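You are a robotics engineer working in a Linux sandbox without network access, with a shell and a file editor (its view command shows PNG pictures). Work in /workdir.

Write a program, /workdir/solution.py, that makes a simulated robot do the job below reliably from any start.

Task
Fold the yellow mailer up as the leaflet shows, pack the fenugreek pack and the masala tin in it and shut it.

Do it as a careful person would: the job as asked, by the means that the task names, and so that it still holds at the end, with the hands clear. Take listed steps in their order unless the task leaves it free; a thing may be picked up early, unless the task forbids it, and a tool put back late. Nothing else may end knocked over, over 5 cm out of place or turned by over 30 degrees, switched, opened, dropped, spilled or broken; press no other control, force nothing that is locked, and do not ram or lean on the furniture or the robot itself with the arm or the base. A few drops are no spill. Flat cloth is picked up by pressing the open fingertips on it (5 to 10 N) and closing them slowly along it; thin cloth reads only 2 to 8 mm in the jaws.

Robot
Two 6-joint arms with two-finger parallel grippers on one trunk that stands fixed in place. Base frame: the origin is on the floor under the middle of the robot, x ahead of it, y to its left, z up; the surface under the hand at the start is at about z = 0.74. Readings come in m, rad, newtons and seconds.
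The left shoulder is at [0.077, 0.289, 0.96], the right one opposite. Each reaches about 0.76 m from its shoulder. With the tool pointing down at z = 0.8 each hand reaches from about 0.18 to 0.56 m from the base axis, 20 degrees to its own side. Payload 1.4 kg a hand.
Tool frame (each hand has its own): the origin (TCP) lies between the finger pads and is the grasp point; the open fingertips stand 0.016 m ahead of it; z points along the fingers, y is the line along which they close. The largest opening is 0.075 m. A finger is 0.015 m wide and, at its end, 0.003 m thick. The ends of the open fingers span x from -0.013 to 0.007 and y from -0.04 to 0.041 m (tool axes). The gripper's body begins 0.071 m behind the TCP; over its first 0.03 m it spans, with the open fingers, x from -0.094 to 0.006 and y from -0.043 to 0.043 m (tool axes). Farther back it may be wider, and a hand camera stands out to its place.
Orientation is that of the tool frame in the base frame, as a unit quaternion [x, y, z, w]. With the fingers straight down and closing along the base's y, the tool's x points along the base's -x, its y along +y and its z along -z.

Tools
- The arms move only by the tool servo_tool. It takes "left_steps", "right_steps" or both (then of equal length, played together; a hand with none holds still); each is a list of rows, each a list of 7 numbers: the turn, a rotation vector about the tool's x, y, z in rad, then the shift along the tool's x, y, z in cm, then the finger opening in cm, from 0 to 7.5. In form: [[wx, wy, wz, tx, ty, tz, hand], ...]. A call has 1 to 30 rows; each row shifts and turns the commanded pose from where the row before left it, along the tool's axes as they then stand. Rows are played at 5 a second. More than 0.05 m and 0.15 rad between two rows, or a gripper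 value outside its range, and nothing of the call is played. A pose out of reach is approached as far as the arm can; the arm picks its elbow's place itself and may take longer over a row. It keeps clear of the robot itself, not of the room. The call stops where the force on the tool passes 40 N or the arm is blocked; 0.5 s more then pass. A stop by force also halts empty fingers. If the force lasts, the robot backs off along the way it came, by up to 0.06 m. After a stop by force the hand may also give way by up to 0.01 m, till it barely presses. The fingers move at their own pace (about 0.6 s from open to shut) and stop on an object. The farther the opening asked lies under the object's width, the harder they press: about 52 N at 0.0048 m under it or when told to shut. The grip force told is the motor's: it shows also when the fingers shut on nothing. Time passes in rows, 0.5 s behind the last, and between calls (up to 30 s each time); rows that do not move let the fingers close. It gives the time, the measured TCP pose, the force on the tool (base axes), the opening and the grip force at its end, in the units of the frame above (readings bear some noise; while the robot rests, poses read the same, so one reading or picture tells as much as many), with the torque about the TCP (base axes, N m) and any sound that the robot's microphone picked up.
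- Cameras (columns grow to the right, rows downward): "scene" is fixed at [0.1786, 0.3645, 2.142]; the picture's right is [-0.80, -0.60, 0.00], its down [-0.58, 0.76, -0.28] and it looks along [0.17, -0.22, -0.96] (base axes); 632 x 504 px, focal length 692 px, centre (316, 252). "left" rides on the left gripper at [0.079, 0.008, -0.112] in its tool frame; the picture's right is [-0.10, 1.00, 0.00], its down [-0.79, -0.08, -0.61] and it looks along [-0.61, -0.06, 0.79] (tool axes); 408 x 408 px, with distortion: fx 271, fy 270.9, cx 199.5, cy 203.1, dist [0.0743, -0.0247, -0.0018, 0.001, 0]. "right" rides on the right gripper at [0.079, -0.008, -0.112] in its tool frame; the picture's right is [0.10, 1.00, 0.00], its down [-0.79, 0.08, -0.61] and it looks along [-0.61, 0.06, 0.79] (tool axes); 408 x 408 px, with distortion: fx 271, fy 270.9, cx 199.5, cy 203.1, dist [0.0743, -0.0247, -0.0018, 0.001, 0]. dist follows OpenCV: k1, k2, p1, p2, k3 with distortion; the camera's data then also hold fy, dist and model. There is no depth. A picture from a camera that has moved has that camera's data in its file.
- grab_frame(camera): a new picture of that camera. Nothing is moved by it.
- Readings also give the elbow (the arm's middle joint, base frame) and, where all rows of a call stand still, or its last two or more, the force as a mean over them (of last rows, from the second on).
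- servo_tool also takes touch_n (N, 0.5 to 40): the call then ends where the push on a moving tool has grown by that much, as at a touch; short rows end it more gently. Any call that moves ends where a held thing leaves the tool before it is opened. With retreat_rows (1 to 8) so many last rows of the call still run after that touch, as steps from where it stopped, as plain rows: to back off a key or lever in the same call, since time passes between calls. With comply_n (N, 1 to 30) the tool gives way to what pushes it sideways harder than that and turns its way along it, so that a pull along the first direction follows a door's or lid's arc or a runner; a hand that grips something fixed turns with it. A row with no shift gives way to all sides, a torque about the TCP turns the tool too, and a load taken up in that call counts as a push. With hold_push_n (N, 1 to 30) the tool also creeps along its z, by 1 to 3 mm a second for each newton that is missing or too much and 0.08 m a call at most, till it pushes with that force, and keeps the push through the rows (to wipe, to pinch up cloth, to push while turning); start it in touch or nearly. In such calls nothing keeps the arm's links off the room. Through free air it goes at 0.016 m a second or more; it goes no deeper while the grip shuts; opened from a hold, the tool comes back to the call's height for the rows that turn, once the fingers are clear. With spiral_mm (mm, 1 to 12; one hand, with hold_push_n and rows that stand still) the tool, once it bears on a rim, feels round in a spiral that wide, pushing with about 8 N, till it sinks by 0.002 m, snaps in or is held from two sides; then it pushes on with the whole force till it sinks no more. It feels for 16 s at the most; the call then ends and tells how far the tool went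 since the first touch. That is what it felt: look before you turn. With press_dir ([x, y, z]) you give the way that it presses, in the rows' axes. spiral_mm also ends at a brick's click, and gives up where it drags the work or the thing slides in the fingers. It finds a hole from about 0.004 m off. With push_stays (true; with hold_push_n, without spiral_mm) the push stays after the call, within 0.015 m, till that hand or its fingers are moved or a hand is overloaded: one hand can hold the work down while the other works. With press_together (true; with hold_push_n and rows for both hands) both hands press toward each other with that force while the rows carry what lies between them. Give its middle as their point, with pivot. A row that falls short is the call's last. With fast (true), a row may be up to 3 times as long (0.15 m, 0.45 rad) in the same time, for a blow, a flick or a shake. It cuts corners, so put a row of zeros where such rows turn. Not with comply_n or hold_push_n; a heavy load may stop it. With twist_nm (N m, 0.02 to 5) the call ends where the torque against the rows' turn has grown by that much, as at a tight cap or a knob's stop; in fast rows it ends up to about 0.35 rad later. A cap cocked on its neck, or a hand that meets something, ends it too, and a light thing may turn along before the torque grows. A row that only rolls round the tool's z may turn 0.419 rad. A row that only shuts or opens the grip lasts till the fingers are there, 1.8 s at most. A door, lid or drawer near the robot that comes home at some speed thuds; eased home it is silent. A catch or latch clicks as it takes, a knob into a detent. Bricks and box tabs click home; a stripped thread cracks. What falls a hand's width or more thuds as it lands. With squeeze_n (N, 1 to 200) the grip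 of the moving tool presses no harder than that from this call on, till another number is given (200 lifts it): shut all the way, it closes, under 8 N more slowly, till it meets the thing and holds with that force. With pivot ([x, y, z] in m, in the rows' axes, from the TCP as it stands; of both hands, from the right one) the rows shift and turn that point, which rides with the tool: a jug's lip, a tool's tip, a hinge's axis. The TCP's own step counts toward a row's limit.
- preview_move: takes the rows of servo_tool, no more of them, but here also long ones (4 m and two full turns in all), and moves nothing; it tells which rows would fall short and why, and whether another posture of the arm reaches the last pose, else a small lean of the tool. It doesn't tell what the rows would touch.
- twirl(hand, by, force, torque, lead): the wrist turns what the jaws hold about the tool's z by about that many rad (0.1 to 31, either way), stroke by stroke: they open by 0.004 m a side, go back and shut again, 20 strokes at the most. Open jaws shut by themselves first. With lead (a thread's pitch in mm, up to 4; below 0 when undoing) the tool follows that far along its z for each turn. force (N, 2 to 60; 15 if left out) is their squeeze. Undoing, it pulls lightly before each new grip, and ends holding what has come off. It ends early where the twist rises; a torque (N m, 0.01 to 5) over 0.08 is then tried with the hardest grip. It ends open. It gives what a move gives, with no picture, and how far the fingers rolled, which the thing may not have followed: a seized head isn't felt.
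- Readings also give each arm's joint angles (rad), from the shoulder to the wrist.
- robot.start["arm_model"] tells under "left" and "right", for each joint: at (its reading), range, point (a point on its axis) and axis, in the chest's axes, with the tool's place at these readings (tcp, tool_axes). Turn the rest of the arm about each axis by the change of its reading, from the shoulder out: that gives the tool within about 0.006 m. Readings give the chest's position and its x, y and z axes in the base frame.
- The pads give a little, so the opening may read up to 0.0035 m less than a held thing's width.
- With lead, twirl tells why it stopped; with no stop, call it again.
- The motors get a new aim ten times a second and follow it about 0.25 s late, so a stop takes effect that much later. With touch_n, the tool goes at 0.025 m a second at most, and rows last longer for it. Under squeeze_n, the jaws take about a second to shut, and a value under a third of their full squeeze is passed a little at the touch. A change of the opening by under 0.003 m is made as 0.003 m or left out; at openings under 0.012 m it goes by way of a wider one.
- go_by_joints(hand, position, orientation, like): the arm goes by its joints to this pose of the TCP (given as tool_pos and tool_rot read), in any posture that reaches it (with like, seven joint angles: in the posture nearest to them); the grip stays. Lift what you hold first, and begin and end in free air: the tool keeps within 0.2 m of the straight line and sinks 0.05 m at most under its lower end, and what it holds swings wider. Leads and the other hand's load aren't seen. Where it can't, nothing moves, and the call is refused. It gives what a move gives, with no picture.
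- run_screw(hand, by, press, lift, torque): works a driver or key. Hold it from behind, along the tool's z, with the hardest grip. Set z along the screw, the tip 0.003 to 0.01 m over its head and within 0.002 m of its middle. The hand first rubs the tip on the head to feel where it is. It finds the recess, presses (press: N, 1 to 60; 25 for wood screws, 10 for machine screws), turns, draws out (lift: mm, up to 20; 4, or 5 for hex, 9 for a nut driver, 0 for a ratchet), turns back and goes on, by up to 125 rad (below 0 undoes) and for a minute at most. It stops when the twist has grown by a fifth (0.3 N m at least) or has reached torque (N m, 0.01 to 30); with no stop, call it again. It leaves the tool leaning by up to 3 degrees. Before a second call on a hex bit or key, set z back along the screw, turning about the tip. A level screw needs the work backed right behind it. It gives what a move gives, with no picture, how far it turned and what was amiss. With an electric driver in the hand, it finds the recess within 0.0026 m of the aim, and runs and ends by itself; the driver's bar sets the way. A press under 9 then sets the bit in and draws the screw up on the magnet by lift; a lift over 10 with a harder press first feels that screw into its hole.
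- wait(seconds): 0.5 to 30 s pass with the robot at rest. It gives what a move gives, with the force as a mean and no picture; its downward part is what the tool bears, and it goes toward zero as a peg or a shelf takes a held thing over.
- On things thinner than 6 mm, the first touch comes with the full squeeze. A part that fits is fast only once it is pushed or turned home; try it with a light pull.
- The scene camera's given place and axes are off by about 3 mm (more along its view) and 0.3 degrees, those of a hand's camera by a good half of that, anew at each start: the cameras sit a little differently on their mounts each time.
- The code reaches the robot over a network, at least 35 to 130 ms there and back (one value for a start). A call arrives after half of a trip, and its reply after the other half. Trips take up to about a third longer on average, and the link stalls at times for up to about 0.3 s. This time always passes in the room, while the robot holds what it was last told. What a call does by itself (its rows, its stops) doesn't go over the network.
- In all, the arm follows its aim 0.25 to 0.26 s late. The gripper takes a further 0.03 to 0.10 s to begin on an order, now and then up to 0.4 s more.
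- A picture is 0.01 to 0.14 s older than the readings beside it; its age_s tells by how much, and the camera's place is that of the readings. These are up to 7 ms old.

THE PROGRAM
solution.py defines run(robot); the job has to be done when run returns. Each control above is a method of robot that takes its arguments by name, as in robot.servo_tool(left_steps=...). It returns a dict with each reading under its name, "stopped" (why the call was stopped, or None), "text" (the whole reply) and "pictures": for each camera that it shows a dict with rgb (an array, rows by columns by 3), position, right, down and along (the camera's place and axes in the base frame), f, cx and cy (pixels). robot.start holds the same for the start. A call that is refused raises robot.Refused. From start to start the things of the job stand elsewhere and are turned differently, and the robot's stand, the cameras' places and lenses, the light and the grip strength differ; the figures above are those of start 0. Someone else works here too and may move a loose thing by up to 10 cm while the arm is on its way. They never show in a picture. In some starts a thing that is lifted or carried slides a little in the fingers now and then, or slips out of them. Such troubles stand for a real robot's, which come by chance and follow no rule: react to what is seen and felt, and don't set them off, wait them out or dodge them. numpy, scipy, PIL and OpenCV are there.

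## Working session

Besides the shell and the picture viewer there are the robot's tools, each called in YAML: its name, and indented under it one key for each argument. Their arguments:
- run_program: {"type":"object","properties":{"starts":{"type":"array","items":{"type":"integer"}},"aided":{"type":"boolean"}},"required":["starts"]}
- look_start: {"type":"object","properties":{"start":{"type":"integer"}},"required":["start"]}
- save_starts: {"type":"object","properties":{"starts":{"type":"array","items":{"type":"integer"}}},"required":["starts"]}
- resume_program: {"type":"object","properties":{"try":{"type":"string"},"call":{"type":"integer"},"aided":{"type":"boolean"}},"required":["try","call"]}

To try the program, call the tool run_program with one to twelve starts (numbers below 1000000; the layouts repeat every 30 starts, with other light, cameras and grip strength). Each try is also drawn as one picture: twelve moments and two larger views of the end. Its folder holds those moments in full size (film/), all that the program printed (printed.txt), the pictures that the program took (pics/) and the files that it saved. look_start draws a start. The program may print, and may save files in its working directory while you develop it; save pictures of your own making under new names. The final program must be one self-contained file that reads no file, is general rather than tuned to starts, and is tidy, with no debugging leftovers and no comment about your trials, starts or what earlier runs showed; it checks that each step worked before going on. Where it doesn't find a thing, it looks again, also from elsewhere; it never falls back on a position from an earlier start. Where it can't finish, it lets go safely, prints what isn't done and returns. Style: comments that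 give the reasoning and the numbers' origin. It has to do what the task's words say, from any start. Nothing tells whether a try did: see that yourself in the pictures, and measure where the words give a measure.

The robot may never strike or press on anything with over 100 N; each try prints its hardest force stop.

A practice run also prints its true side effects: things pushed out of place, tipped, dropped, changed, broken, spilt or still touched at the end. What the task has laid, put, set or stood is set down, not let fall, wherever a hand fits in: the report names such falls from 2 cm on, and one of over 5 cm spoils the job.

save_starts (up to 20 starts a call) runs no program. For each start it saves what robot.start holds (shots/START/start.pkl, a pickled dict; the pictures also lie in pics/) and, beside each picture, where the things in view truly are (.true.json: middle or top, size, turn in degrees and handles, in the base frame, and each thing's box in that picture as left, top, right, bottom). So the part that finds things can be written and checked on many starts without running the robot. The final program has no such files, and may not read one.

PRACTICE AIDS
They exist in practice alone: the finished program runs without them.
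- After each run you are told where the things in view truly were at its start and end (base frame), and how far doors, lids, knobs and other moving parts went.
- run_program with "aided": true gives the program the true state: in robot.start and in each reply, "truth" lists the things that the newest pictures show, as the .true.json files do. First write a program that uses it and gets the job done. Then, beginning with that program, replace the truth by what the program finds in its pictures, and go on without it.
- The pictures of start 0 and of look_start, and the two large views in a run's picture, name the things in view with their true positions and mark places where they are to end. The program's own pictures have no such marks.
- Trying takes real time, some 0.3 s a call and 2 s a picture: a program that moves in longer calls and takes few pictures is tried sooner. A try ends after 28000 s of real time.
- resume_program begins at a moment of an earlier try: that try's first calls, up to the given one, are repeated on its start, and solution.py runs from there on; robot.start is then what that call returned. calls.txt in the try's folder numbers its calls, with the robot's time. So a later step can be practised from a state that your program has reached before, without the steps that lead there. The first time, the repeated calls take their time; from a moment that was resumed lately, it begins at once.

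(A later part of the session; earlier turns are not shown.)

```bash
cd /workdir; cat src/a_geometry.py
```

```text
from contextlib import suppress

import cv2
import numpy as np
from scipy.linalg import block_diag
from scipy.optimize import least_squares
from scipy.spatial import cKDTree
from scipy.spatial.transform import Rotation

LEFT, RIGHT = 'left', 'right'
SIDES = (LEFT, RIGHT)
SIGN = {LEFT: -1, RIGHT: 1}
X, Y, Z = np.eye(3)
TABLE = 740.0
HALF = 1.5


# ---------------------------------------------------------------- frames
def unit(v):
    v = np.asarray(v, float)
    return v / np.maximum(np.linalg.norm(v, axis=-1, keepdims=True), 1e-12)


def cos(degrees):
    return np.cos(np.radians(degrees))


def sin(degrees):
    return np.sin(np.radians(degrees))


def frame(axes=np.eye(3), origin=(0, 0, 0)):
    axes, origin = np.asarray(axes, float), np.asarray(origin, float)
    pose = np.zeros(np.broadcast_shapes(axes.shape[:-2], origin.shape[:-1]) + (4, 4))
    pose[..., :3, :3], pose[..., :3, 3], pose[..., 3, 3] = axes, origin, 1
    return pose


def shift(by):
    return frame(origin=by)


def spin(axis, radians):
    """Rotation matrices about one unit axis."""
    k = np.cross(np.eye(3), axis)
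    a = np.asarray(radians, float)[..., None, None]
    return np.eye(3) + np.sin(a) * k + (1 - np.cos(a)) * (k @ k)


def turn(axis, degrees, about=(0, 0, 0)):
    return shift(about) @ frame(spin(axis, np.radians(degrees))) @ shift(-np.asarray(about, float))


def from_rotvec(v):
    return spin(unit(v), np.linalg.norm(v))


def to_rotvec(axes):
    return Rotation.from_matrix(axes).as_rotvec()


def moved(pose, points):
    points = np.asarray(points, float)
    if points.ndim == 1:
        return pose[..., :3, :3] @ points + pose[..., :3, 3]
    return points @ np.swapaxes(pose[..., :3, :3], -1, -2) + pose[..., None, :3, 3]


def inverse(pose):
    back = np.swapaxes(pose[..., :3, :3], -1, -2)
    return frame(back, -(back @ pose[..., :3, 3:])[..., 0])


def lying(x, y, yaw):
    """Frame of something that lies on the table, at the middle of the card's thickness."""
    x, y, yaw = np.broadcast_arrays(x, y, yaw)
    return frame(spin(Z, np.radians(yaw)), np.stack([x, y, np.full(x.shape, TABLE + HALF)], -1))


def place_of(pose):
    return np.array([pose[0, 3], pose[1, 3], np.degrees(np.arctan2(pose[1, 0], pose[0, 0]))])


# ---------------------------------------------------------------- the arms
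ROOT = {LEFT: np.array([60., 300, 960]), RIGHT: np.array([60., -300, 960])}
LINKS = np.array([(20, 0, 0), (0, 0, 264), (-60, 0, 245), (0, 0, 74.)])
WRIST = np.array([-44, 0, -166.3])
MOTOR = np.array([-66., 0, 0])
LOW = np.array([-2.58, -1.536, 0.35, -1.536, -1.536, -2.06])
HIGH = np.array([2.58, 2.06, 3.054, 1.536, 1.536, 2.06])
STIFFNESS = np.array([80, 80, 80, 10, 10, 10.])


def joints_of(side, reading):
    q, sign = reading[side + '_joint angles'], 1 if side == RIGHT else -1
    return np.array([sign * q[0], q[1], q[3], q[4], sign * (q[5] - np.pi / 2), sign * q[6]])


def forward(side, q):
    """Tool pose and the five points shoulder, elbow, forearm's end, wrist, wrist motor."""
    heading = spin(Z, q[..., 0])
    points = [ROOT[side] + heading @ LINKS[0]]
    for i in (1, 2, 3):
        axes = heading @ spin(Y, q[..., 1:i + 1].sum(-1))
        points.append(points[-1] + axes @ LINKS[i])
    points.append(points[-1] + axes @ MOTOR)
    axes = axes @ spin(X, q[..., 4]) @ spin(Z, q[..., 5])
    return frame(axes, points[3] - axes @ WRIST), np.stack(points, -2)


def backward(side, pose):
    """Joint angles for tool poses, and how far (rad) they stay inside the joints' ranges."""
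    x, y, z = np.moveaxis(moved(pose, WRIST) - ROOT[side], -1, 0)
    heading = np.arctan2(y, x)
    m = spin(Z, -heading) @ pose[..., :3, :3]
    dip = np.arctan2(m[..., 0, 2], m[..., 2, 2]) % (2 * np.pi)
    out, up = np.hypot(x, y) - LINKS[0, 0] - LINKS[3, 2] * np.sin(dip), z - LINKS[3, 2] * np.cos(dip)
    upper, fore = np.linalg.norm(LINKS[1:3], axis=1)
    bend = np.arccos(np.clip((out ** 2 + up ** 2 - upper ** 2 - fore ** 2) / (2 * upper * fore), -1, 1))
    shoulder = np.arctan2(out, up) - np.arctan2(fore * np.sin(bend), upper + fore * np.cos(bend))
    elbow = bend - np.arctan2(LINKS[2, 0], LINKS[2, 2])
    q = np.stack([heading, shoulder, elbow, dip - shoulder - elbow, -np.arcsin(np.clip(m[..., 1, 2], -1, 1)),
                  np.arctan2(m[..., 1, 0], m[..., 1, 1])], -1)
    return q, np.minimum(q - LOW, HIGH - q).min(-1)


def hinges(side, q):
    """The joints' axes and a point on each."""
    pose, at = forward(side, q)
    heading = spin(Z, q[..., 0])
    bend, swing = heading[..., 1], (heading @ spin(Y, q[..., 1:4].sum(-1)))[..., 0]
    return (np.stack([heading[..., 2], bend, bend, bend, swing, pose[..., :3, 2]], -2),
            np.concatenate([0 * at[..., :1, :] + ROOT[side], at[..., (0, 1, 2, 3, 3), :]], -2))


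def levers(side, q, point):
    """Motion (m per rad) of a point of the tool for each joint."""
    axes, anchors = hinges(side, q)
    return np.cross(axes, moved(forward(side, q)[0], point)[..., None, :] - anchors) / 1000


def softness(side, q):
    """How far (degrees per N) the hand tips over when its fingertips press down."""
    pose, at = forward(side, q)
    arms = (moved(pose, TIP)[..., None, :] - at) @ spin(Z, q[..., 0])
    ahead = (arms[..., :3, 0] / STIFFNESS[1:4]).sum(-1)
    aside = arms[..., 3, 1] * np.cos(q[..., 1:4].sum(-1)) / STIFFNESS[4]
    return np.degrees(np.hypot(ahead, aside) / 1000)


# ---------------------------------------------------------------- the hand's shape
TIP = np.array([2., 0, 16])
FINGER = np.array([(-60, -80, 24), (-43, -46, 17), (-19, -30, 7.5), (4, -13, 3.5), (16, -2, 3.)])
FINGER_BACK = 7.0
LINK = 42
BLOCKS = np.array([[(-94, -45, -101), (8, 45, -60)], [(68, -24, -136), (100, 24, -104)],
                   [(-14, -8, -130), (70, 8, -115)], [(-76, -32, -198), (-12, 32, -100)]], float)
BONES = np.array([np.interp(np.r_[0:1:6j, 1.2:2:6j, 2.33:4:6j], range(5), one) for one in np.eye(5)]).T


def lattice(low, high, step):
    axes = [np.linspace(a, b, int(np.ceil((b - a) / step)) + 1) for a, b in zip(low, high)]
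    return np.stack(np.meshgrid(*axes), -1).reshape(-1, len(axes))


CORNERS = np.vstack([lattice(a, b, 999) for a, b in BLOCKS])
BULK = np.vstack([lattice(a, b, 34) for a, b in BLOCKS])


def finger_points(opening):
    return np.array([(x, s * (opening / 2 + y), z) for s in (1, -1) for z, edge, thick in FINGER
                     for x in (edge, FINGER_BACK) for y in (0, thick)])


HULL = np.vstack([CORNERS, finger_points(50)[1::2]])


def finger_gap(points, opening):
    """Distance of points (tool axes) from the fingers, never overrated."""
    x, y, z = np.moveaxis(points, -1, 0)
    out = abs(y) - opening / 2
    edge, thick = np.interp(z, FINGER[:, 0], FINGER[:, 1]), np.interp(z, FINGER[:, 0], FINGER[:, 2])
    return np.maximum.reduce([z - FINGER[-1, 0], FINGER[0, 0] - z, x - FINGER_BACK, 0.75 * (edge - x),
                              -out, out - thick])


def body_gap(points):
    x, y, z = np.moveaxis(points, -1, 0)
    return np.minimum.reduce([np.maximum(np.maximum(abs(x - c[0]) - h[0], abs(y - c[1]) - h[1]), abs(z - c[2]) - h[2])
                              for c, h in zip(BLOCKS.mean(1), (BLOCKS[:, 1] - BLOCKS[:, 0]) / 2)])


def bones(points):
    """Points along upper arm (6), forearm (6), wrist (3) and wrist motor (3)."""
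    return BONES @ points


GUARDED = np.vstack([CORNERS, finger_points(75).reshape(2, len(FINGER), 4, 3)[:, (0, -1), 1::2].reshape(-1, 3)])


def trunk_gap(pose):
    """Room between the hand and where it may not go: the robot's stand and the arms' feet, which the robot refuses
    to come within 22 mm of, and the room's side walls."""
    x, y, z = np.moveaxis(moved(pose, GUARDED), -1, 0)
    stand = np.linalg.norm(np.maximum([x - 146, abs(y) - 426, z - 851], 0), axis=0)
    foot = np.linalg.norm([x - 60, abs(y) - 300, np.maximum(z - 980, 0)], axis=0) - 51
    return np.minimum.reduce([stand - 22, foot - 22, x - 40, y + 570, 720 - y]).min(-1)


# ---------------------------------------------------------------- the blank
def mirrored(half):
    return half + [(-u, v) for u, v in half[::-1]]


def blank():
    """name: (parent, point on the crease, direction away from the crease, outline)."""
    panels = {'floor': (None, (0, 61.5), (0, -1), mirrored([(103.2, -61.5), (103.2, 61.5)])),
              'front wall': ('floor', (0, -61.5), (0, -1), mirrored([(100, -61.5), (100, -124.5)])),
              'back wall': ('floor', (0, 61.5), (0, 1), mirrored([(100, 61.5), (100, 125)])),
              'lid': ('back wall', (0, 125), (0, 1), mirrored([(92, 125), (92, 243)])),
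              'flap': ('lid', (0, 243), (0, 1), mirrored([(87, 243), (87, 280), (81, 294), (67, 300)]))}
    ear = [(100, 66), (153, 66), (157, 70), (157, 106), (133, 119), (100, 122)]
    for side, s in ((LEFT, -1), (RIGHT, 1)):
        for name, parent, outline in (
                ('front ear', 'front wall', [(u, -v) for u, v in ear]),
                ('back ear', 'back wall', ear),
                ('outer wall', 'floor', [(103.2, -61.5), (166.3, -61.5), (166.3, 61.5), (103.2, 61.5)]),
                ('wall top', side + ' outer wall', [(166.3, -58.5), (173, -58.5), (173, 58.5), (166.3, 58.5)]),
                ('inner wall', side + ' wall top', [(173, -58.5), (235, -56), (235, 56), (173, 58.5)]),
                ('wing', 'lid', [(92, 125), (110, 135), (130, 156), (146, 180), (146, 217), (92, 236)])):
            panels[side + ' ' + name] = (parent, (s * outline[0][0], 0), (s, 0), [(s * u, v) for u, v in outline])
    return panels


def anticlockwise(outline):
    p = np.array(outline, float)
    q = np.roll(p, -1, 0)
    return p if (p[:, 0] * q[:, 1] - p[:, 1] * q[:, 0]).sum() > 0 else p[::-1]


WALL_PARTS = (' outer wall', ' wall top', ' inner wall')
PANELS = blank()
NAMES = list(PANELS)
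INDEX = {name: i for i, name in enumerate(NAMES)}
OUTLINE = {name: anticlockwise(panel[3]) for name, panel in PANELS.items()}
OUTWARD = {name: unit(np.roll(p, -1, 0) - p)[:, ::-1] * (1, -1) for name, p in OUTLINE.items()}


def flat(p):
    p = np.asarray(p, float)
    return np.concatenate([p, np.zeros(p.shape[:-1] + (1,))], -1)


def crease(name):
    """A point on a panel's crease, the direction away from it and the axis it folds up about."""
    point, out = flat(PANELS[name][1]), flat(PANELS[name][2])
    return point, out, np.cross(out, Z)


def outside(name, p):
    """How far points of the flat blank lie outside a panel (below 0: inside)."""
    return (p[..., :2] @ OUTWARD[name].T - (OUTWARD[name] * OUTLINE[name]).sum(1)).max(-1)


def folded(angles):
    """Every panel's frame in the box's."""
    poses = []
    for name in NAMES:
        point, _, axis = crease(name)
        poses.append((poses[INDEX[PANELS[name][0]]] if poses else np.eye(4)) @ turn(axis, angles.get(name, 0), point))
    return np.array(poses)


def rim(outline, step):
    """Points along an outline and its outward normals there."""
    points, normals = [], []
    for a, b in zip(outline, np.roll(outline, -1, 0)):
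        count = int(np.ceil(np.linalg.norm(b - a) / step))
        points += [a + (b - a) * (i + 0.5) / count for i in range(count)]
        normals += [unit(b - a)[::-1] * (1, -1)] * count
    return flat(points), flat(normals)


def dots(name):
    inner = lattice(OUTLINE[name].min(0), OUTLINE[name].max(0), 15)
    return np.vstack([flat(OUTLINE[name]), rim(OUTLINE[name], 8)[0], flat(inner[outside(name, inner) < -5])])


DOTS = np.vstack([dots(name) for name in NAMES])
DOT_PANEL = np.concatenate([np.full(len(dots(name)), i) for i, name in enumerate(NAMES)])


def carried(poses, panels, points):
    return (poses[panels, :3, :3] @ points[..., None])[..., 0] + poses[panels, :3, 3]


def cloud(angles):
    return carried(folded(angles), DOT_PANEL, DOTS)
```

```bash
cd /workdir; cat src/d_watch.py; cat dev/d_aid.py; cat dev/z_run.py dev/x_main.py; cat dev/x.py; cat mk.sh dd.sh v.sh
```

```text
# ---------------------------------------------------------------- keeping track of the box
FRONT, BACK = 'front wall', 'back wall'
LONG = ('floor', BACK, 'lid')
ROLLED = [(90, 90, 90), (78, 80, 80), (66, 75, 70)] + [(outer, top, inner) for outer in (4, 18, 32, 42, 52, 62) for top, inner in (
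    (22, 3), (38, 5), (38, 25), (38, 45), (38, 66), (52, 20), (52, 60))]


class Watch(Rig):
    """Finds the box's place and the angles of its creases.  known: the angles at the last survey; loose: the creases
    that have been worked on since."""

    def __init__(self, robot):
        super().__init__(robot)
        self.known, self.clutter, self.packed = dict(self.angles), 0, set()

    def expect(self, changes):
        self.angles.update(changes)
        self.loose |= set(changes)

    def angle(self, *names):
        return float(sum(self.angles[name] for name in names))

    def locked(self, side):
        return self.angle(side + ' wall top', side + ' inner wall') > 165 and self.angle(side + ' outer wall') > 84

    def view(self, camera):
        picture, hand = self.robot.grab_frame(camera=camera)['pictures'][camera], self.hands.get(camera)
        view = View(picture, self.hands.values(), hand)
        if not hand:
            view.card *= 1 - self.clutter
        elif hand.width > 60 and (seat := seat_of(view)) is not None:
            hand.seats.append(seat)
            hand.seat = np.median(hand.seats, axis=0)
            view = View(picture, self.hands.values(), hand)
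        return view

    def options(self, name, angles, loose):
        """The states to choose from for a crease."""
        now = angles[name]
        if name == 'floor':
            lifted = np.arange(0, 58, 4) if BACK in loose else np.arange(-6, 7, 3) + angles[BACK]
            return [{'floor': tilt, BACK: angle} for angle in lifted for tilt in {0, angle * (8 < angle < 58)}] * bool(min(lifted) < 50)
        if name in LONG:
            wide = np.arange(-10, 101, 4) if name in loose else np.arange(-15, 16, 3) + now
            return [{name: angle} for angle in wide] * bool(angles['floor'] == 0 and (name in loose or angles[BACK] > 8))
        if name.endswith('outer wall') and (name in loose or 8 < now < 80):
            names = [name.split()[0] + part for part in WALL_PARTS]
            raised = [(angle, *(angles[part] * (part not in loose) for part in names[1:])) for angle in range(0, 80, 7)]
            return [dict(zip(names, state)) for state in raised + ROLLED * (names[1] in loose)]
        if name in loose and not name.endswith(WALL_PARTS):
            return [{name: angle} for angle in range(-7, 106, 7)]
        return [{name: now + by} for by in (-14, -7, 7, 14)] * bool(name == FRONT and now > 15)

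    def spreads(self, angles, bent):
        """A crease that has never been bent lies flat to within a degree, and a locked wall holds its ears square."""
        fixed = [side + part for side in SIDES for part in (*WALL_PARTS, ' front ear', ' back ear')
                 if angles[side + ' wall top'] > 84 and angles[side + ' outer wall'] > 84]
        return [0.01 if name in fixed or (name == 'floor' and angles[name] == 0)
                else bent if abs(angles[name]) > 3 or (name == 'lid' and angles[BACK] > 50) else 1 for name in NAMES]

    def locate(self, views, place, angles, loose, far):
        """Silhouettes give the rough place and state, edges set the hands' cameras right, and then all is done again."""
        fit = Fit(views, place, angles)
        fit.slide(far, range(-far // 16 * 4, far // 4 + 1, 4))
        for closely in (False, True):
            for name in NAMES:
                if options := self.options(name, fit.angles(), loose):
                    fit.scan(options, closely and name not in LONG)
            if not closely:
                fit.slide(25, range(-4, 5, 2))
            reaches = (8, 6, 4, 3, 2, 2) if closely else (40, 30) * (not all(hand.sighted for hand in self.hands.values())) + (20, 14, 10, 6, 4, 3)
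            fit.trust([6, 6, 2] + self.spreads(fit.angles(), 5 if closely else 3)).refine(reaches)
        return fit

    def survey(self, least=0.5):
        """Look with all three cameras.  A good fit meets 75 to 95 % of its edge points and a wrong one under 40 %; then
        the search is widened, and carried on from the best so far."""
        views, fits = [self.view(camera) for camera in ('scene', *SIDES)], []
        bent = self.loose | {name for name in NAMES if abs(self.known[name]) > 3} | {FRONT, BACK}
        for angles, loose, far in ((self.angles, self.loose, 128), (self.known, self.loose, 32), (self.angles, self.loose, 16), (self.known, bent, 128),
                                   (None, bent, 32), (self.angles, bent, 256), (None, NAMES, 32)):
            best = max(fits, key=Fit.quality, default=None)
            if best and best.quality() > 0.68:
                break
            with suppress(Trouble):
                start = (best.x[:3], best.angles()) if best and not angles else (place_of(self.box), angles or self.angles)
                fits.append(self.locate(views, *start, loose, far))
        best = max(fits, key=Fit.quality, default=None)
        if best and best.quality() > least:
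            self.adopt(best)
            return best

    def adopt(self, fit):
        self.box, self.angles, self.loose = lying(*fit.x[:3]), fit.angles(), set()
        self.angles['floor'] = self.angles[BACK] * (self.angles['floor'] > 4)
        for side in filter(self.locked, SIDES):
            self.angles.update({side + part: 90 for part in (*WALL_PARTS, ' front ear', ' back ear')})
        self.known = dict(self.angles)
        for k, view in enumerate(fit.views):
            if view.rider and fit.quality(k) > 0.45:
                view.rider.learn(*fit.found_error(k))
            view.pose = fit.camera(k)
            self.take_stock(view)

    def look(self, hand):
        """A close look from where a hand is about to work.  Holding the box shifts it by some millimetres."""
        view, fits = self.view(hand.side), []
        for reaches in ((24, 16, 10, 6, 4, 3, 2, 2), (60, 45, 30, 20, 14, 10, 6, 4, 3, 2)):
            with suppress(Trouble):
                fit = Fit([view], place_of(self.box), self.angles).trust([3, 3, 1.2] + self.spreads(self.angles, 4)).refine(reaches)
                if fit.quality() > 0.45:
                    self.box = lying(*fit.x[:3])
                    hand.learn(*fit.found_error(0))
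                    return fit
        fit = Fit([self.view('scene')], place_of(self.box), self.angles)
        fit.slide(128, range(-32, 33, 4))
        if (abs(fit.x[:3] - place_of(self.box)) > (15, 15, 6)).any():
            raise Trouble('the box has moved')

    def spot(self, name, camera, foot):
        """Pose of an item's underside as a camera shows it, or None."""
        score, place = find_item(self.view(camera), name, foot)
        return lying(*place) @ shift((foot - HALF) * Z) if score > SURE else None

    def take_stock(self, view):
        """An item is in the box once 4 square centimetres of its colour have shown between the walls."""
        spots = moved(self.box, flat(lattice((-86, -52), (86, 52), 4)) + 25 * Z)
        eye, panels = view.pose[:3, 3], self.box @ folded(self.angles)
        spots = spots[first_hit(panels, eye, unit(spots - eye))[1] > np.linalg.norm(spots - eye, axis=1)]
        for name in ITEMS if len(spots) and all(map(self.locked, SIDES)) else ():
            if (sample(hue(view, name) * view.seen, view.pixels(spots)[None]) > 0.3).sum() * 4 ** 2 > 400:
                self.packed.add(name)
# ---- development stand-in for the sight layer: box pose and angles from the truth
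import sys,os,glob,pickle; sys.path.insert(0,'/workdir')
sys.path.insert(0,'/workdir/dev')
import card as _card, vis0 as _vis
np.set_printoptions(precision=1,suppress=True,linewidth=170)
_out=open('out.txt','w'); LOG=[]
def note(*a): print(*[x for x in a if x is not None],file=_out,flush=True)
def _short(n): return ''.join(w[0] for w in n.split()).upper()
def _old(n): return {'flap':'TF','floor':'B'}.get(n,_short(n.replace('wing','lid wing')))
class Spy:
    def __init__(s,robot): s.r=robot; s.start=robot.start; s.Refused=robot.Refused; s.n=0; s.ang={}; s.things={}; s.box=None; s.tilt=None; s.take(robot.start); s.last=robot.start
    def take(s,r):
        for t in r.get('truth',[]):
            k=t['name'].replace('yellow mailer ','').replace('lid wing','wing').replace('tuck ',''); s.things[k]=t
            if 'now' in t: s.ang[k]=t['now']
            if k=='yellow mailer': s.tilt=t.get('tilt'); s.z=t['centre'][2]*1000; fl=s.ang['floor']=(s.tilt or 0)*((s.tilt or 0)>6); s.box=lying(t['centre'][0]*1000,t['centre'][1]*1000,t['yaw'])@shift((0,-61.5*(1-cos(fl)),0))
    def __getattr__(s,k):
        def call(**kw):
            r=getattr(s.r,k)(**kw); s.n+=1; s.take(r)
            if k=='grab_frame': LOG.append((s.n,kw['camera'],{a:b for a,b in s.last.items() if a!='pictures'},r,dict(s.ang),s.box))
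            else:
                s.last=r; extra=[l for l in r['text'].split('\n') if not l.startswith(('t:','left_','right_','left joints','right joints','chest','stops so'))]
                if extra or r['stopped']: note(s.n,'!!',extra)
            return r
        return call
def dryview(st):
    pic=dict(st['pictures']['scene']); v=View(pic,[Hand(h,st) for h in SIDES]); box=lying(*find_blank(v)[1])
    m=cv2.dilate((v.seen<.5).astype(np.uint8),disc(6))>0; ring=v.pixels(moved(box,np.array([(-200,180,0),(200,180,0),(-160,290,0),(160,290,0),(-210,110,0),(210,110,0.)])))
    pic['rgb']=pic['rgb'].copy(); pic['rgb'][m&(v.yellow<.4)]=np.median(sample(pic['rgb'],ring[None])[0],0)
    v=View(pic,[]); v.yellow=View(st['pictures']['scene'],[]).yellow; return v
class Sight(Watch):
    loud=True; said={}; off=None
    def keep(s):
        os.makedirs('st',exist_ok=True); d={k:v for k,v in s.__dict__.items() if k not in('robot','hands','ground')}
        if getattr(s,'dry',0): return
        if s.ground is not None and not os.path.exists('ground.pkl'+str(id(s.ground))): open('ground.pkl'+str(id(s.ground)),'w'); pickle.dump(s.ground.__dict__,open('st/ground.pkl','wb'))
        pickle.dump((d,{h:v.__dict__ for h,v in s.hands.items()},(s.robot.ang,s.robot.things)),open('st/%d.pkl'%s.robot.n,'wb'))
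    def load(s,run,call,start='*'):
        d,hs,(a,t)=pickle.load(open(glob.glob('/workdir/runs/%03d_start%s'%(run,start))[0]+'/st/%d.pkl'%call,'rb')); s.__dict__.update(d)
        s.ground=Ground.__new__(Ground); s.ground.__dict__.update(pickle.load(open(glob.glob('/workdir/runs/%03d_start%s'%(run,start))[0]+'/st/ground.pkl','rb')))
        for h in hs: s.hands[h].__dict__.update(hs[h])
        s.clicks=0; s.robot.ang=dict(a); s.robot.things=t; s.robot.n=call; s.robot.box=s.box; s.robot.take(s.robot.start); s.said={}
    def tell(s,P): z=-P[:3,2]; return '[%.0f %.0f %.0f h%.0f l%.0f,%.0f]'%(*moved(P,TIP),np.degrees(np.arctan2(P[1,0],P[0,0])),np.degrees(np.arcsin(z[0])),np.degrees(np.arcsin(z[1])))
    def news(s):
        r=s.robot; o=[]
        if r.box is None: return ''
        d=place_of(inverse(s.box)@shift(np.zeros(3) if s.off is None else s.off)@r.box)
        if abs(d).max()>3.5: o.append('B(%.0f %.0f %.0f)'%tuple(d))
        if getattr(r,'tilt',None): o.append('tilt%s'%r.tilt)
        ch={k:v for k,v in r.ang.items() if abs(v-s.said.get(k,0))>1.5}; s.said={**s.said,**ch}
        return ' '.join(o+['%s=%.0f'%(_old(k),v) for k,v in ch.items()])
    fine=0; snap=()
    def move(s,hand,stops,*a,**k):
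        if s.fine and len(stops)>4 and not getattr(s,'dry',0):
            for i in range(0,len(stops),s.fine):
                s.move(hand,stops[i:i+s.fine],*a,**{**k,'hold':0})
                for c in s.snap: s.robot.grab_frame(camera=hand.side if c=='w' else c)
            return
        try: super().move(hand,stops,*a,**k)
        finally:
            s.keep(); n=s.news()
            if (s.loud and not getattr(s,'dry',0)) or ('=' in n and not getattr(s,'quiet',0)): note(s.robot.n,hand.side[0],'%.0f %.0f %.0f'%tuple(moved(s.at(hand),TIP)),'F %.0f %.0f %.0f'%tuple(hand.force@s.box[:3,:3]),'w%.0f'%hand.width,n)
    def travel(s,hand,*a,**k): n=s.robot.n; super().travel(hand,*a,**k); s.keep()
    def route(s,hand,end,opening):
        try:
            t=__import__('time').process_time(); w=super().route(hand,end,opening); t=__import__('time').process_time()-t
            if t>2 or len(w)>4: note(' route legs',len(w),'%.1f s'%t)
            return w
        except Trouble:
            th=moved(s.box,cloud(s.angles)); th=th[th[:,2]>TABLE+4]
            for q,w in((hand.goal,hand.opening),(end,opening)):
                P,pt=hand.placed(q); loc=moved(inverse(P),th)
                note(' route',s.tell(inverse(s.box)@P),'room %.0f body %.0f finger %.0f links %.0f trunk %.0f joint %.0f arms %.0f'%(s.room(hand,q[None],cKDTree(th),np.array([w]))[0],body_gap(loc).min(),finger_gap(loc,w).min(),cKDTree(th).query(bones(pt)[6:])[0].min()-40,trunk_gap(P)+15,np.minimum(q-LOW,HIGH-q).min()*300,arms_gap(hand.side,q,s.hands[other(hand.side)].q)))
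            raise
    def wait(s,t):
        super().wait(t); s.keep(); n=s.news()
        if '=' in n: note(s.robot.n,'wait',n)
    def view(s,camera):
        if getattr(s,'dry',0): return dryview(s.robot.start) if camera=='scene' else None
        v=super().view(camera); LOG[-1]+=({h:dict(x.__dict__) for h,x in s.hands.items()},s.box,dict(s.angles)); return v
    def wrong(s):
        r=s.robot
        if not r.ang: return ' '.join('%s~%.0f'%(_old(k),v) for k,v in s.angles.items() if abs(v-s.known0.get(k,0))>4)
        return ' '.join('!%s~%.0f/%.0f'%(_old(k),v,r.ang.get(k,0)) for k,v in s.angles.items() if abs(v-r.ang.get(k,0))>7 and not(k.endswith(WALL_PARTS[1:]) and s.locked(k.split()[0])))
    def survey(s,least=.5):
        if getattr(s,'dry',0):
            s.angles={k:np.float64(v) for k,v in s.angles.items()}; s.loose=set(); s.robot.box=s.box; s.robot.ang.update(s.angles); f=True; note(s.robot.n,'==')
        else:
            s.known0=s.known; f=super().survey(least)
            if f and s.off is None and s.robot.box is not None: s.off=s.box[:3,3]-s.robot.box[:3,3]
            note(s.robot.n,'== t=%.0f'%s.robot.last['t'],place_of(s.box),'q%.0f'%(f.quality()*100) if f else 'NOFIT',s.news(),s.wrong(),*[n[0] for n in sorted(s.packed)])
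        s.keep(); return f
    def truly(s,name):
        t=s.robot.things[name]; return shift(np.array(t['centre'])*1000-9*Z)@turn(Z,t['yaw'])
    def spot(s,name,camera,foot):
        if getattr(s,'dry',0): return s.truly(name)
        M=super().spot(name,camera,foot)
        if name in s.robot.things: note(' item seen',camera,M if M is None else place_of(inverse(s.truly(name))@M))
        return M
    def take_stock(s,v):
        if v is not None: super().take_stock(v)
    def look(s,hand):
        if getattr(s,'dry',0): return
        a,b=inverse(s.box)@hand.pose(),s.box; f=super().look(hand); s.keep(); d=moved(s.at(hand),TIP)-moved(a,TIP)
        if f is None or f.quality()<.6 or abs(d).max()>6: note(s.robot.n,'look',hand.side[0],d,'q%.0f of %d'%(f.quality()*100,len(f.met)) if f else 'NOFIT')
    def play(s,hand,rows,*a,**k):
        super().play(hand,rows,*a,**k)
        if getattr(s,'hist',None) is not None: s.hist.append(((hand.goal-hand.q)@levers(hand.side,hand.q,TIP)@s.box[:3,:3]*1000).round().astype(int).tolist())
    def settle(s,hand,*a,**k):
        s.hist=[((hand.goal-hand.q)@levers(hand.side,hand.q,TIP)@s.box[:3,:3]*1000).round().astype(int).tolist()]; super().settle(hand,*a,**k)
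        if len(s.hist)>2: note(s.robot.n,'settle',str(s.hist).replace(' ',''))
        s.hist=None
def which(g):
    from util import load
    p=[t for t in g.robot.start['truth'] if t['name']=='yellow mailer'][0]['centre'] if g.robot.start['truth'] else None
    return int(sys.argv[1]) if p is None else min(range(30),key=lambda s:min([np.linalg.norm(np.subtract(t['centre'],p)) for t in __import__('json').load(open(glob.glob('/workdir/shots/%d/pics/*scene.true.json'%s)[0]))['things'] if t['name']=='yellow mailer']+[9]))
def run(robot):
    g=Job(Spy(robot))
    try: main(g)
    except Trouble as e: note('TROUBLE',e); g.keep()
    except Exception: note('CRASH',__import__('traceback').format_exc())
    finally: pickle.dump((robot.start,LOG),open('log.pkl','wb'))
DRY={'back wall not lifted':{BACK:26},'front wall not lifted':{},'front wall not up':{},'lid not lifted':{},'lid in the way':{},
 'back wall not up':{BACK:88,'lid':2,'left back ear':-13,'right back ear':-13},'left front ear not in':{'left front ear':78,FRONT:70},'right front ear not in':{'right front ear':78},
 'left back ear not in':{'left back ear':82,BACK:76},'right back ear not in':{'right back ear':84,BACK:75},
 'right wall not lifted':{'right outer wall':50,FRONT:83},'left wall not lifted':{'left outer wall':50},
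 'right wall not locked':{'right outer wall':90,'right wall top':90,'right inner wall':90,'right front ear':90,'right back ear':90},
 'left wall not locked':{BACK:89,FRONT:89,'left outer wall':90,'left wall top':90,'left inner wall':90,'left front ear':90,'left back ear':90},
 PACK+' not packed':{},TIN+' not packed':{},'lid not shut':{},'flap not bent':{'flap':48,'lid':1},'left wing not folded':{'left wing':88},'right wing not folded':{'right wing':88},'flap not folded':{'flap':104,'lid':27}}
def attempt(g,what,act,i):
    g.loud=g.verbose or 'locked' in what or 'shut' in what
    act(i)
    if getattr(g,'dry',0): g.packed|={what[:-11]}; g.angles.update(DRY[what]); g.robot.ang.update(g.angles)
def wrap(name,f):
    old=getattr(Job,name)
    def new(g,*a):
        note('--',name,*[round(x) for x in a if not isinstance(x,list)]); old(g,*a)
        if getattr(g,'dry',0): g.angles.update(f(*a)); g.angles['floor']=g.angle(BACK)*(g.angle('floor')>0)*(name=='tip' or g.angle(BACK)<35); g.robot.ang.update(g.angles)
    setattr(Job,name,new)
wrap('tip',lambda to:{'floor':to}); wrap('raise_front',lambda to,k=0:{'floor':26,FRONT:.66*to-11}); wrap('lift_lid',lambda to,h:{'floor':0,BACK:.66*to-14})
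Job.attempt=attempt; Job.verbose=False
def main(g):
    g.loud=False
    if g.robot.start['t']>100: return resumed(g)
    g.get_bearings()
    if getattr(g,'dry',0): g.box=lying(*find_blank(View(g.robot.start['pictures']['scene'],[Hand(h,g.robot.start) for h in SIDES]))[1])
    g.raise_walls()
    if os.environ.get('W'): return
    g.fold_ears(); g.lock_sides(); g.fill(); g.close(); note('DONE')
exec(open('/workdir/dev/x_main.py').read())
CASES={(37,309):(LEFT,-8,-31),(40,377):(LEFT,-8,-31),(35,283):(RIGHT,0,-38),(35,331):(LEFT,-8,-31)}
def case(g,run=92):
    for (s,c),v in CASES.items():
        t=float(open('/workdir/runs/%03d_start%d/calls.txt'%(run,s)).read().split('\n')[c-1].split()[1])
        if abs(t-g.robot.start['t'])<.3: g.load(run,c,s); return v
def resumed(g):
    side,along,ahead=case(g); g.loud=True; s=SIGN[side]
    hand=g.hands[other(next(iter(g.holds)))]
    Roll.OVER[5:]=[(90,75,14,18,26,8,20),(90,92,12,6,28,0,20),(90,90,18,20,16,6,20),(90,90,40,28,2,3,14),(90,90,66,44,-8,0,4),(90,70,110,44,-4,0,0),(90,90,90,44,-24,0,0)]
    roll=Roll(Roll.OVER,side,{**g.angles,BACK:88,'lid':9},along,-90,ahead)
    def say(w): note('   ',w,' '.join('%.1f'%g.robot.ang[n] for n in roll.names+[BACK,FRONT]),'w%.1f'%hand.width,'lean %.0f'%np.degrees(np.arcsin(-s*g.at(hand)[0,2])),g.clicks)
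    g.move(hand, [roll.at(step)[:2] for step in np.arange(0, 2.1, 0.2)], step=12, hold=0, squeeze_n=200)
    g.insist(hand,roll,2,6,20,squeeze_n=35); say('k6')
    for p in (6,12,18):
        g.move(hand,[(*roll.at(6)[:2],-p*Z-3*s*X)],hold=4,squeeze_n=35); say('press%d'%p)
    g.wait(2); g.move(hand,[roll.at(6)[:2]],hold=0)
    g.insist(hand,roll,6,9,20,squeeze_n=35); say('k9')
    with suppress(Slip): g.move(hand,[roll.at(step)[:2] for step in (9.25,9.5,9.75)]+[(roll.at(10)[0],0)],hold=6,squeeze_n=28)
    say('squeezed')
    base=roll.at(10)[0]
    with suppress(Slip): g.move(hand,[(base,0,-12*Z)],hold=2,squeeze_n=28)
    say('pressed')
    for lean in (6,12,18,24):
        with suppress(Slip): g.move(hand,[(turn(Y,-s*lean,moved(base,TIP)+15*Z)@base,0,-12*Z)],hold=2,swing=.04,squeeze_n=28)
        say('lean%d'%lean)
    with suppress(Slip): g.move(hand,[(base,0,-12*Z)],hold=2,swing=.04,squeeze_n=12)
    say('back')
    g.move(hand,[base]*2+[(base,hand.width+20)]*4+[base@shift(-75*Z)],hold=0,squeeze_n=200); say('end')
cd /workdir; cat src/a_*.py src/b_*.py src/c_*.py src/d_*.py dev/d_aid.py src/e_*.py dev/z_run.py dev/x.py > solution.py; python3 dev/dry.py "$@" 2>&1 | grep -v '^ *[~^]' | tail -n ${N:-14}
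cd /workdir; cat src/a_*.py src/b_*.py src/c_*.py src/d_*.py dev/d_aid.py src/e_*.py dev/z_run.py dev/x.py > solution.py
export OMP_NUM_THREADS=1 OPENBLAS_NUM_THREADS=1
echo "$@" | tr ' ' '\n' | xargs -P2 -I{} sh -c 'python3 dev/dry.py {} > /tmp/dry_{}.txt 2>&1'
for s in "$@"; do echo "#$s $(python3 dev/brief.py /tmp/dry_$s.txt)"; done
# v.sh run pattern starts... : condensed logs
r=$1; shift; for s in "$@"; do echo "#### $s"; grep -vE "settle|look|^plan|item seen" runs/${r}_start$s/out.txt | sed -E "s/\(the readings are.*//; s/; the commanded pose.*//; s/stopped in row [0-9]+ \((left|right) hand\): //; s/the force on the tool passed its limit at/LIMIT/" | grep -vE "${G:-^zzz}" | cut -c1-${W:-130} | head -${H:-60}; done
```

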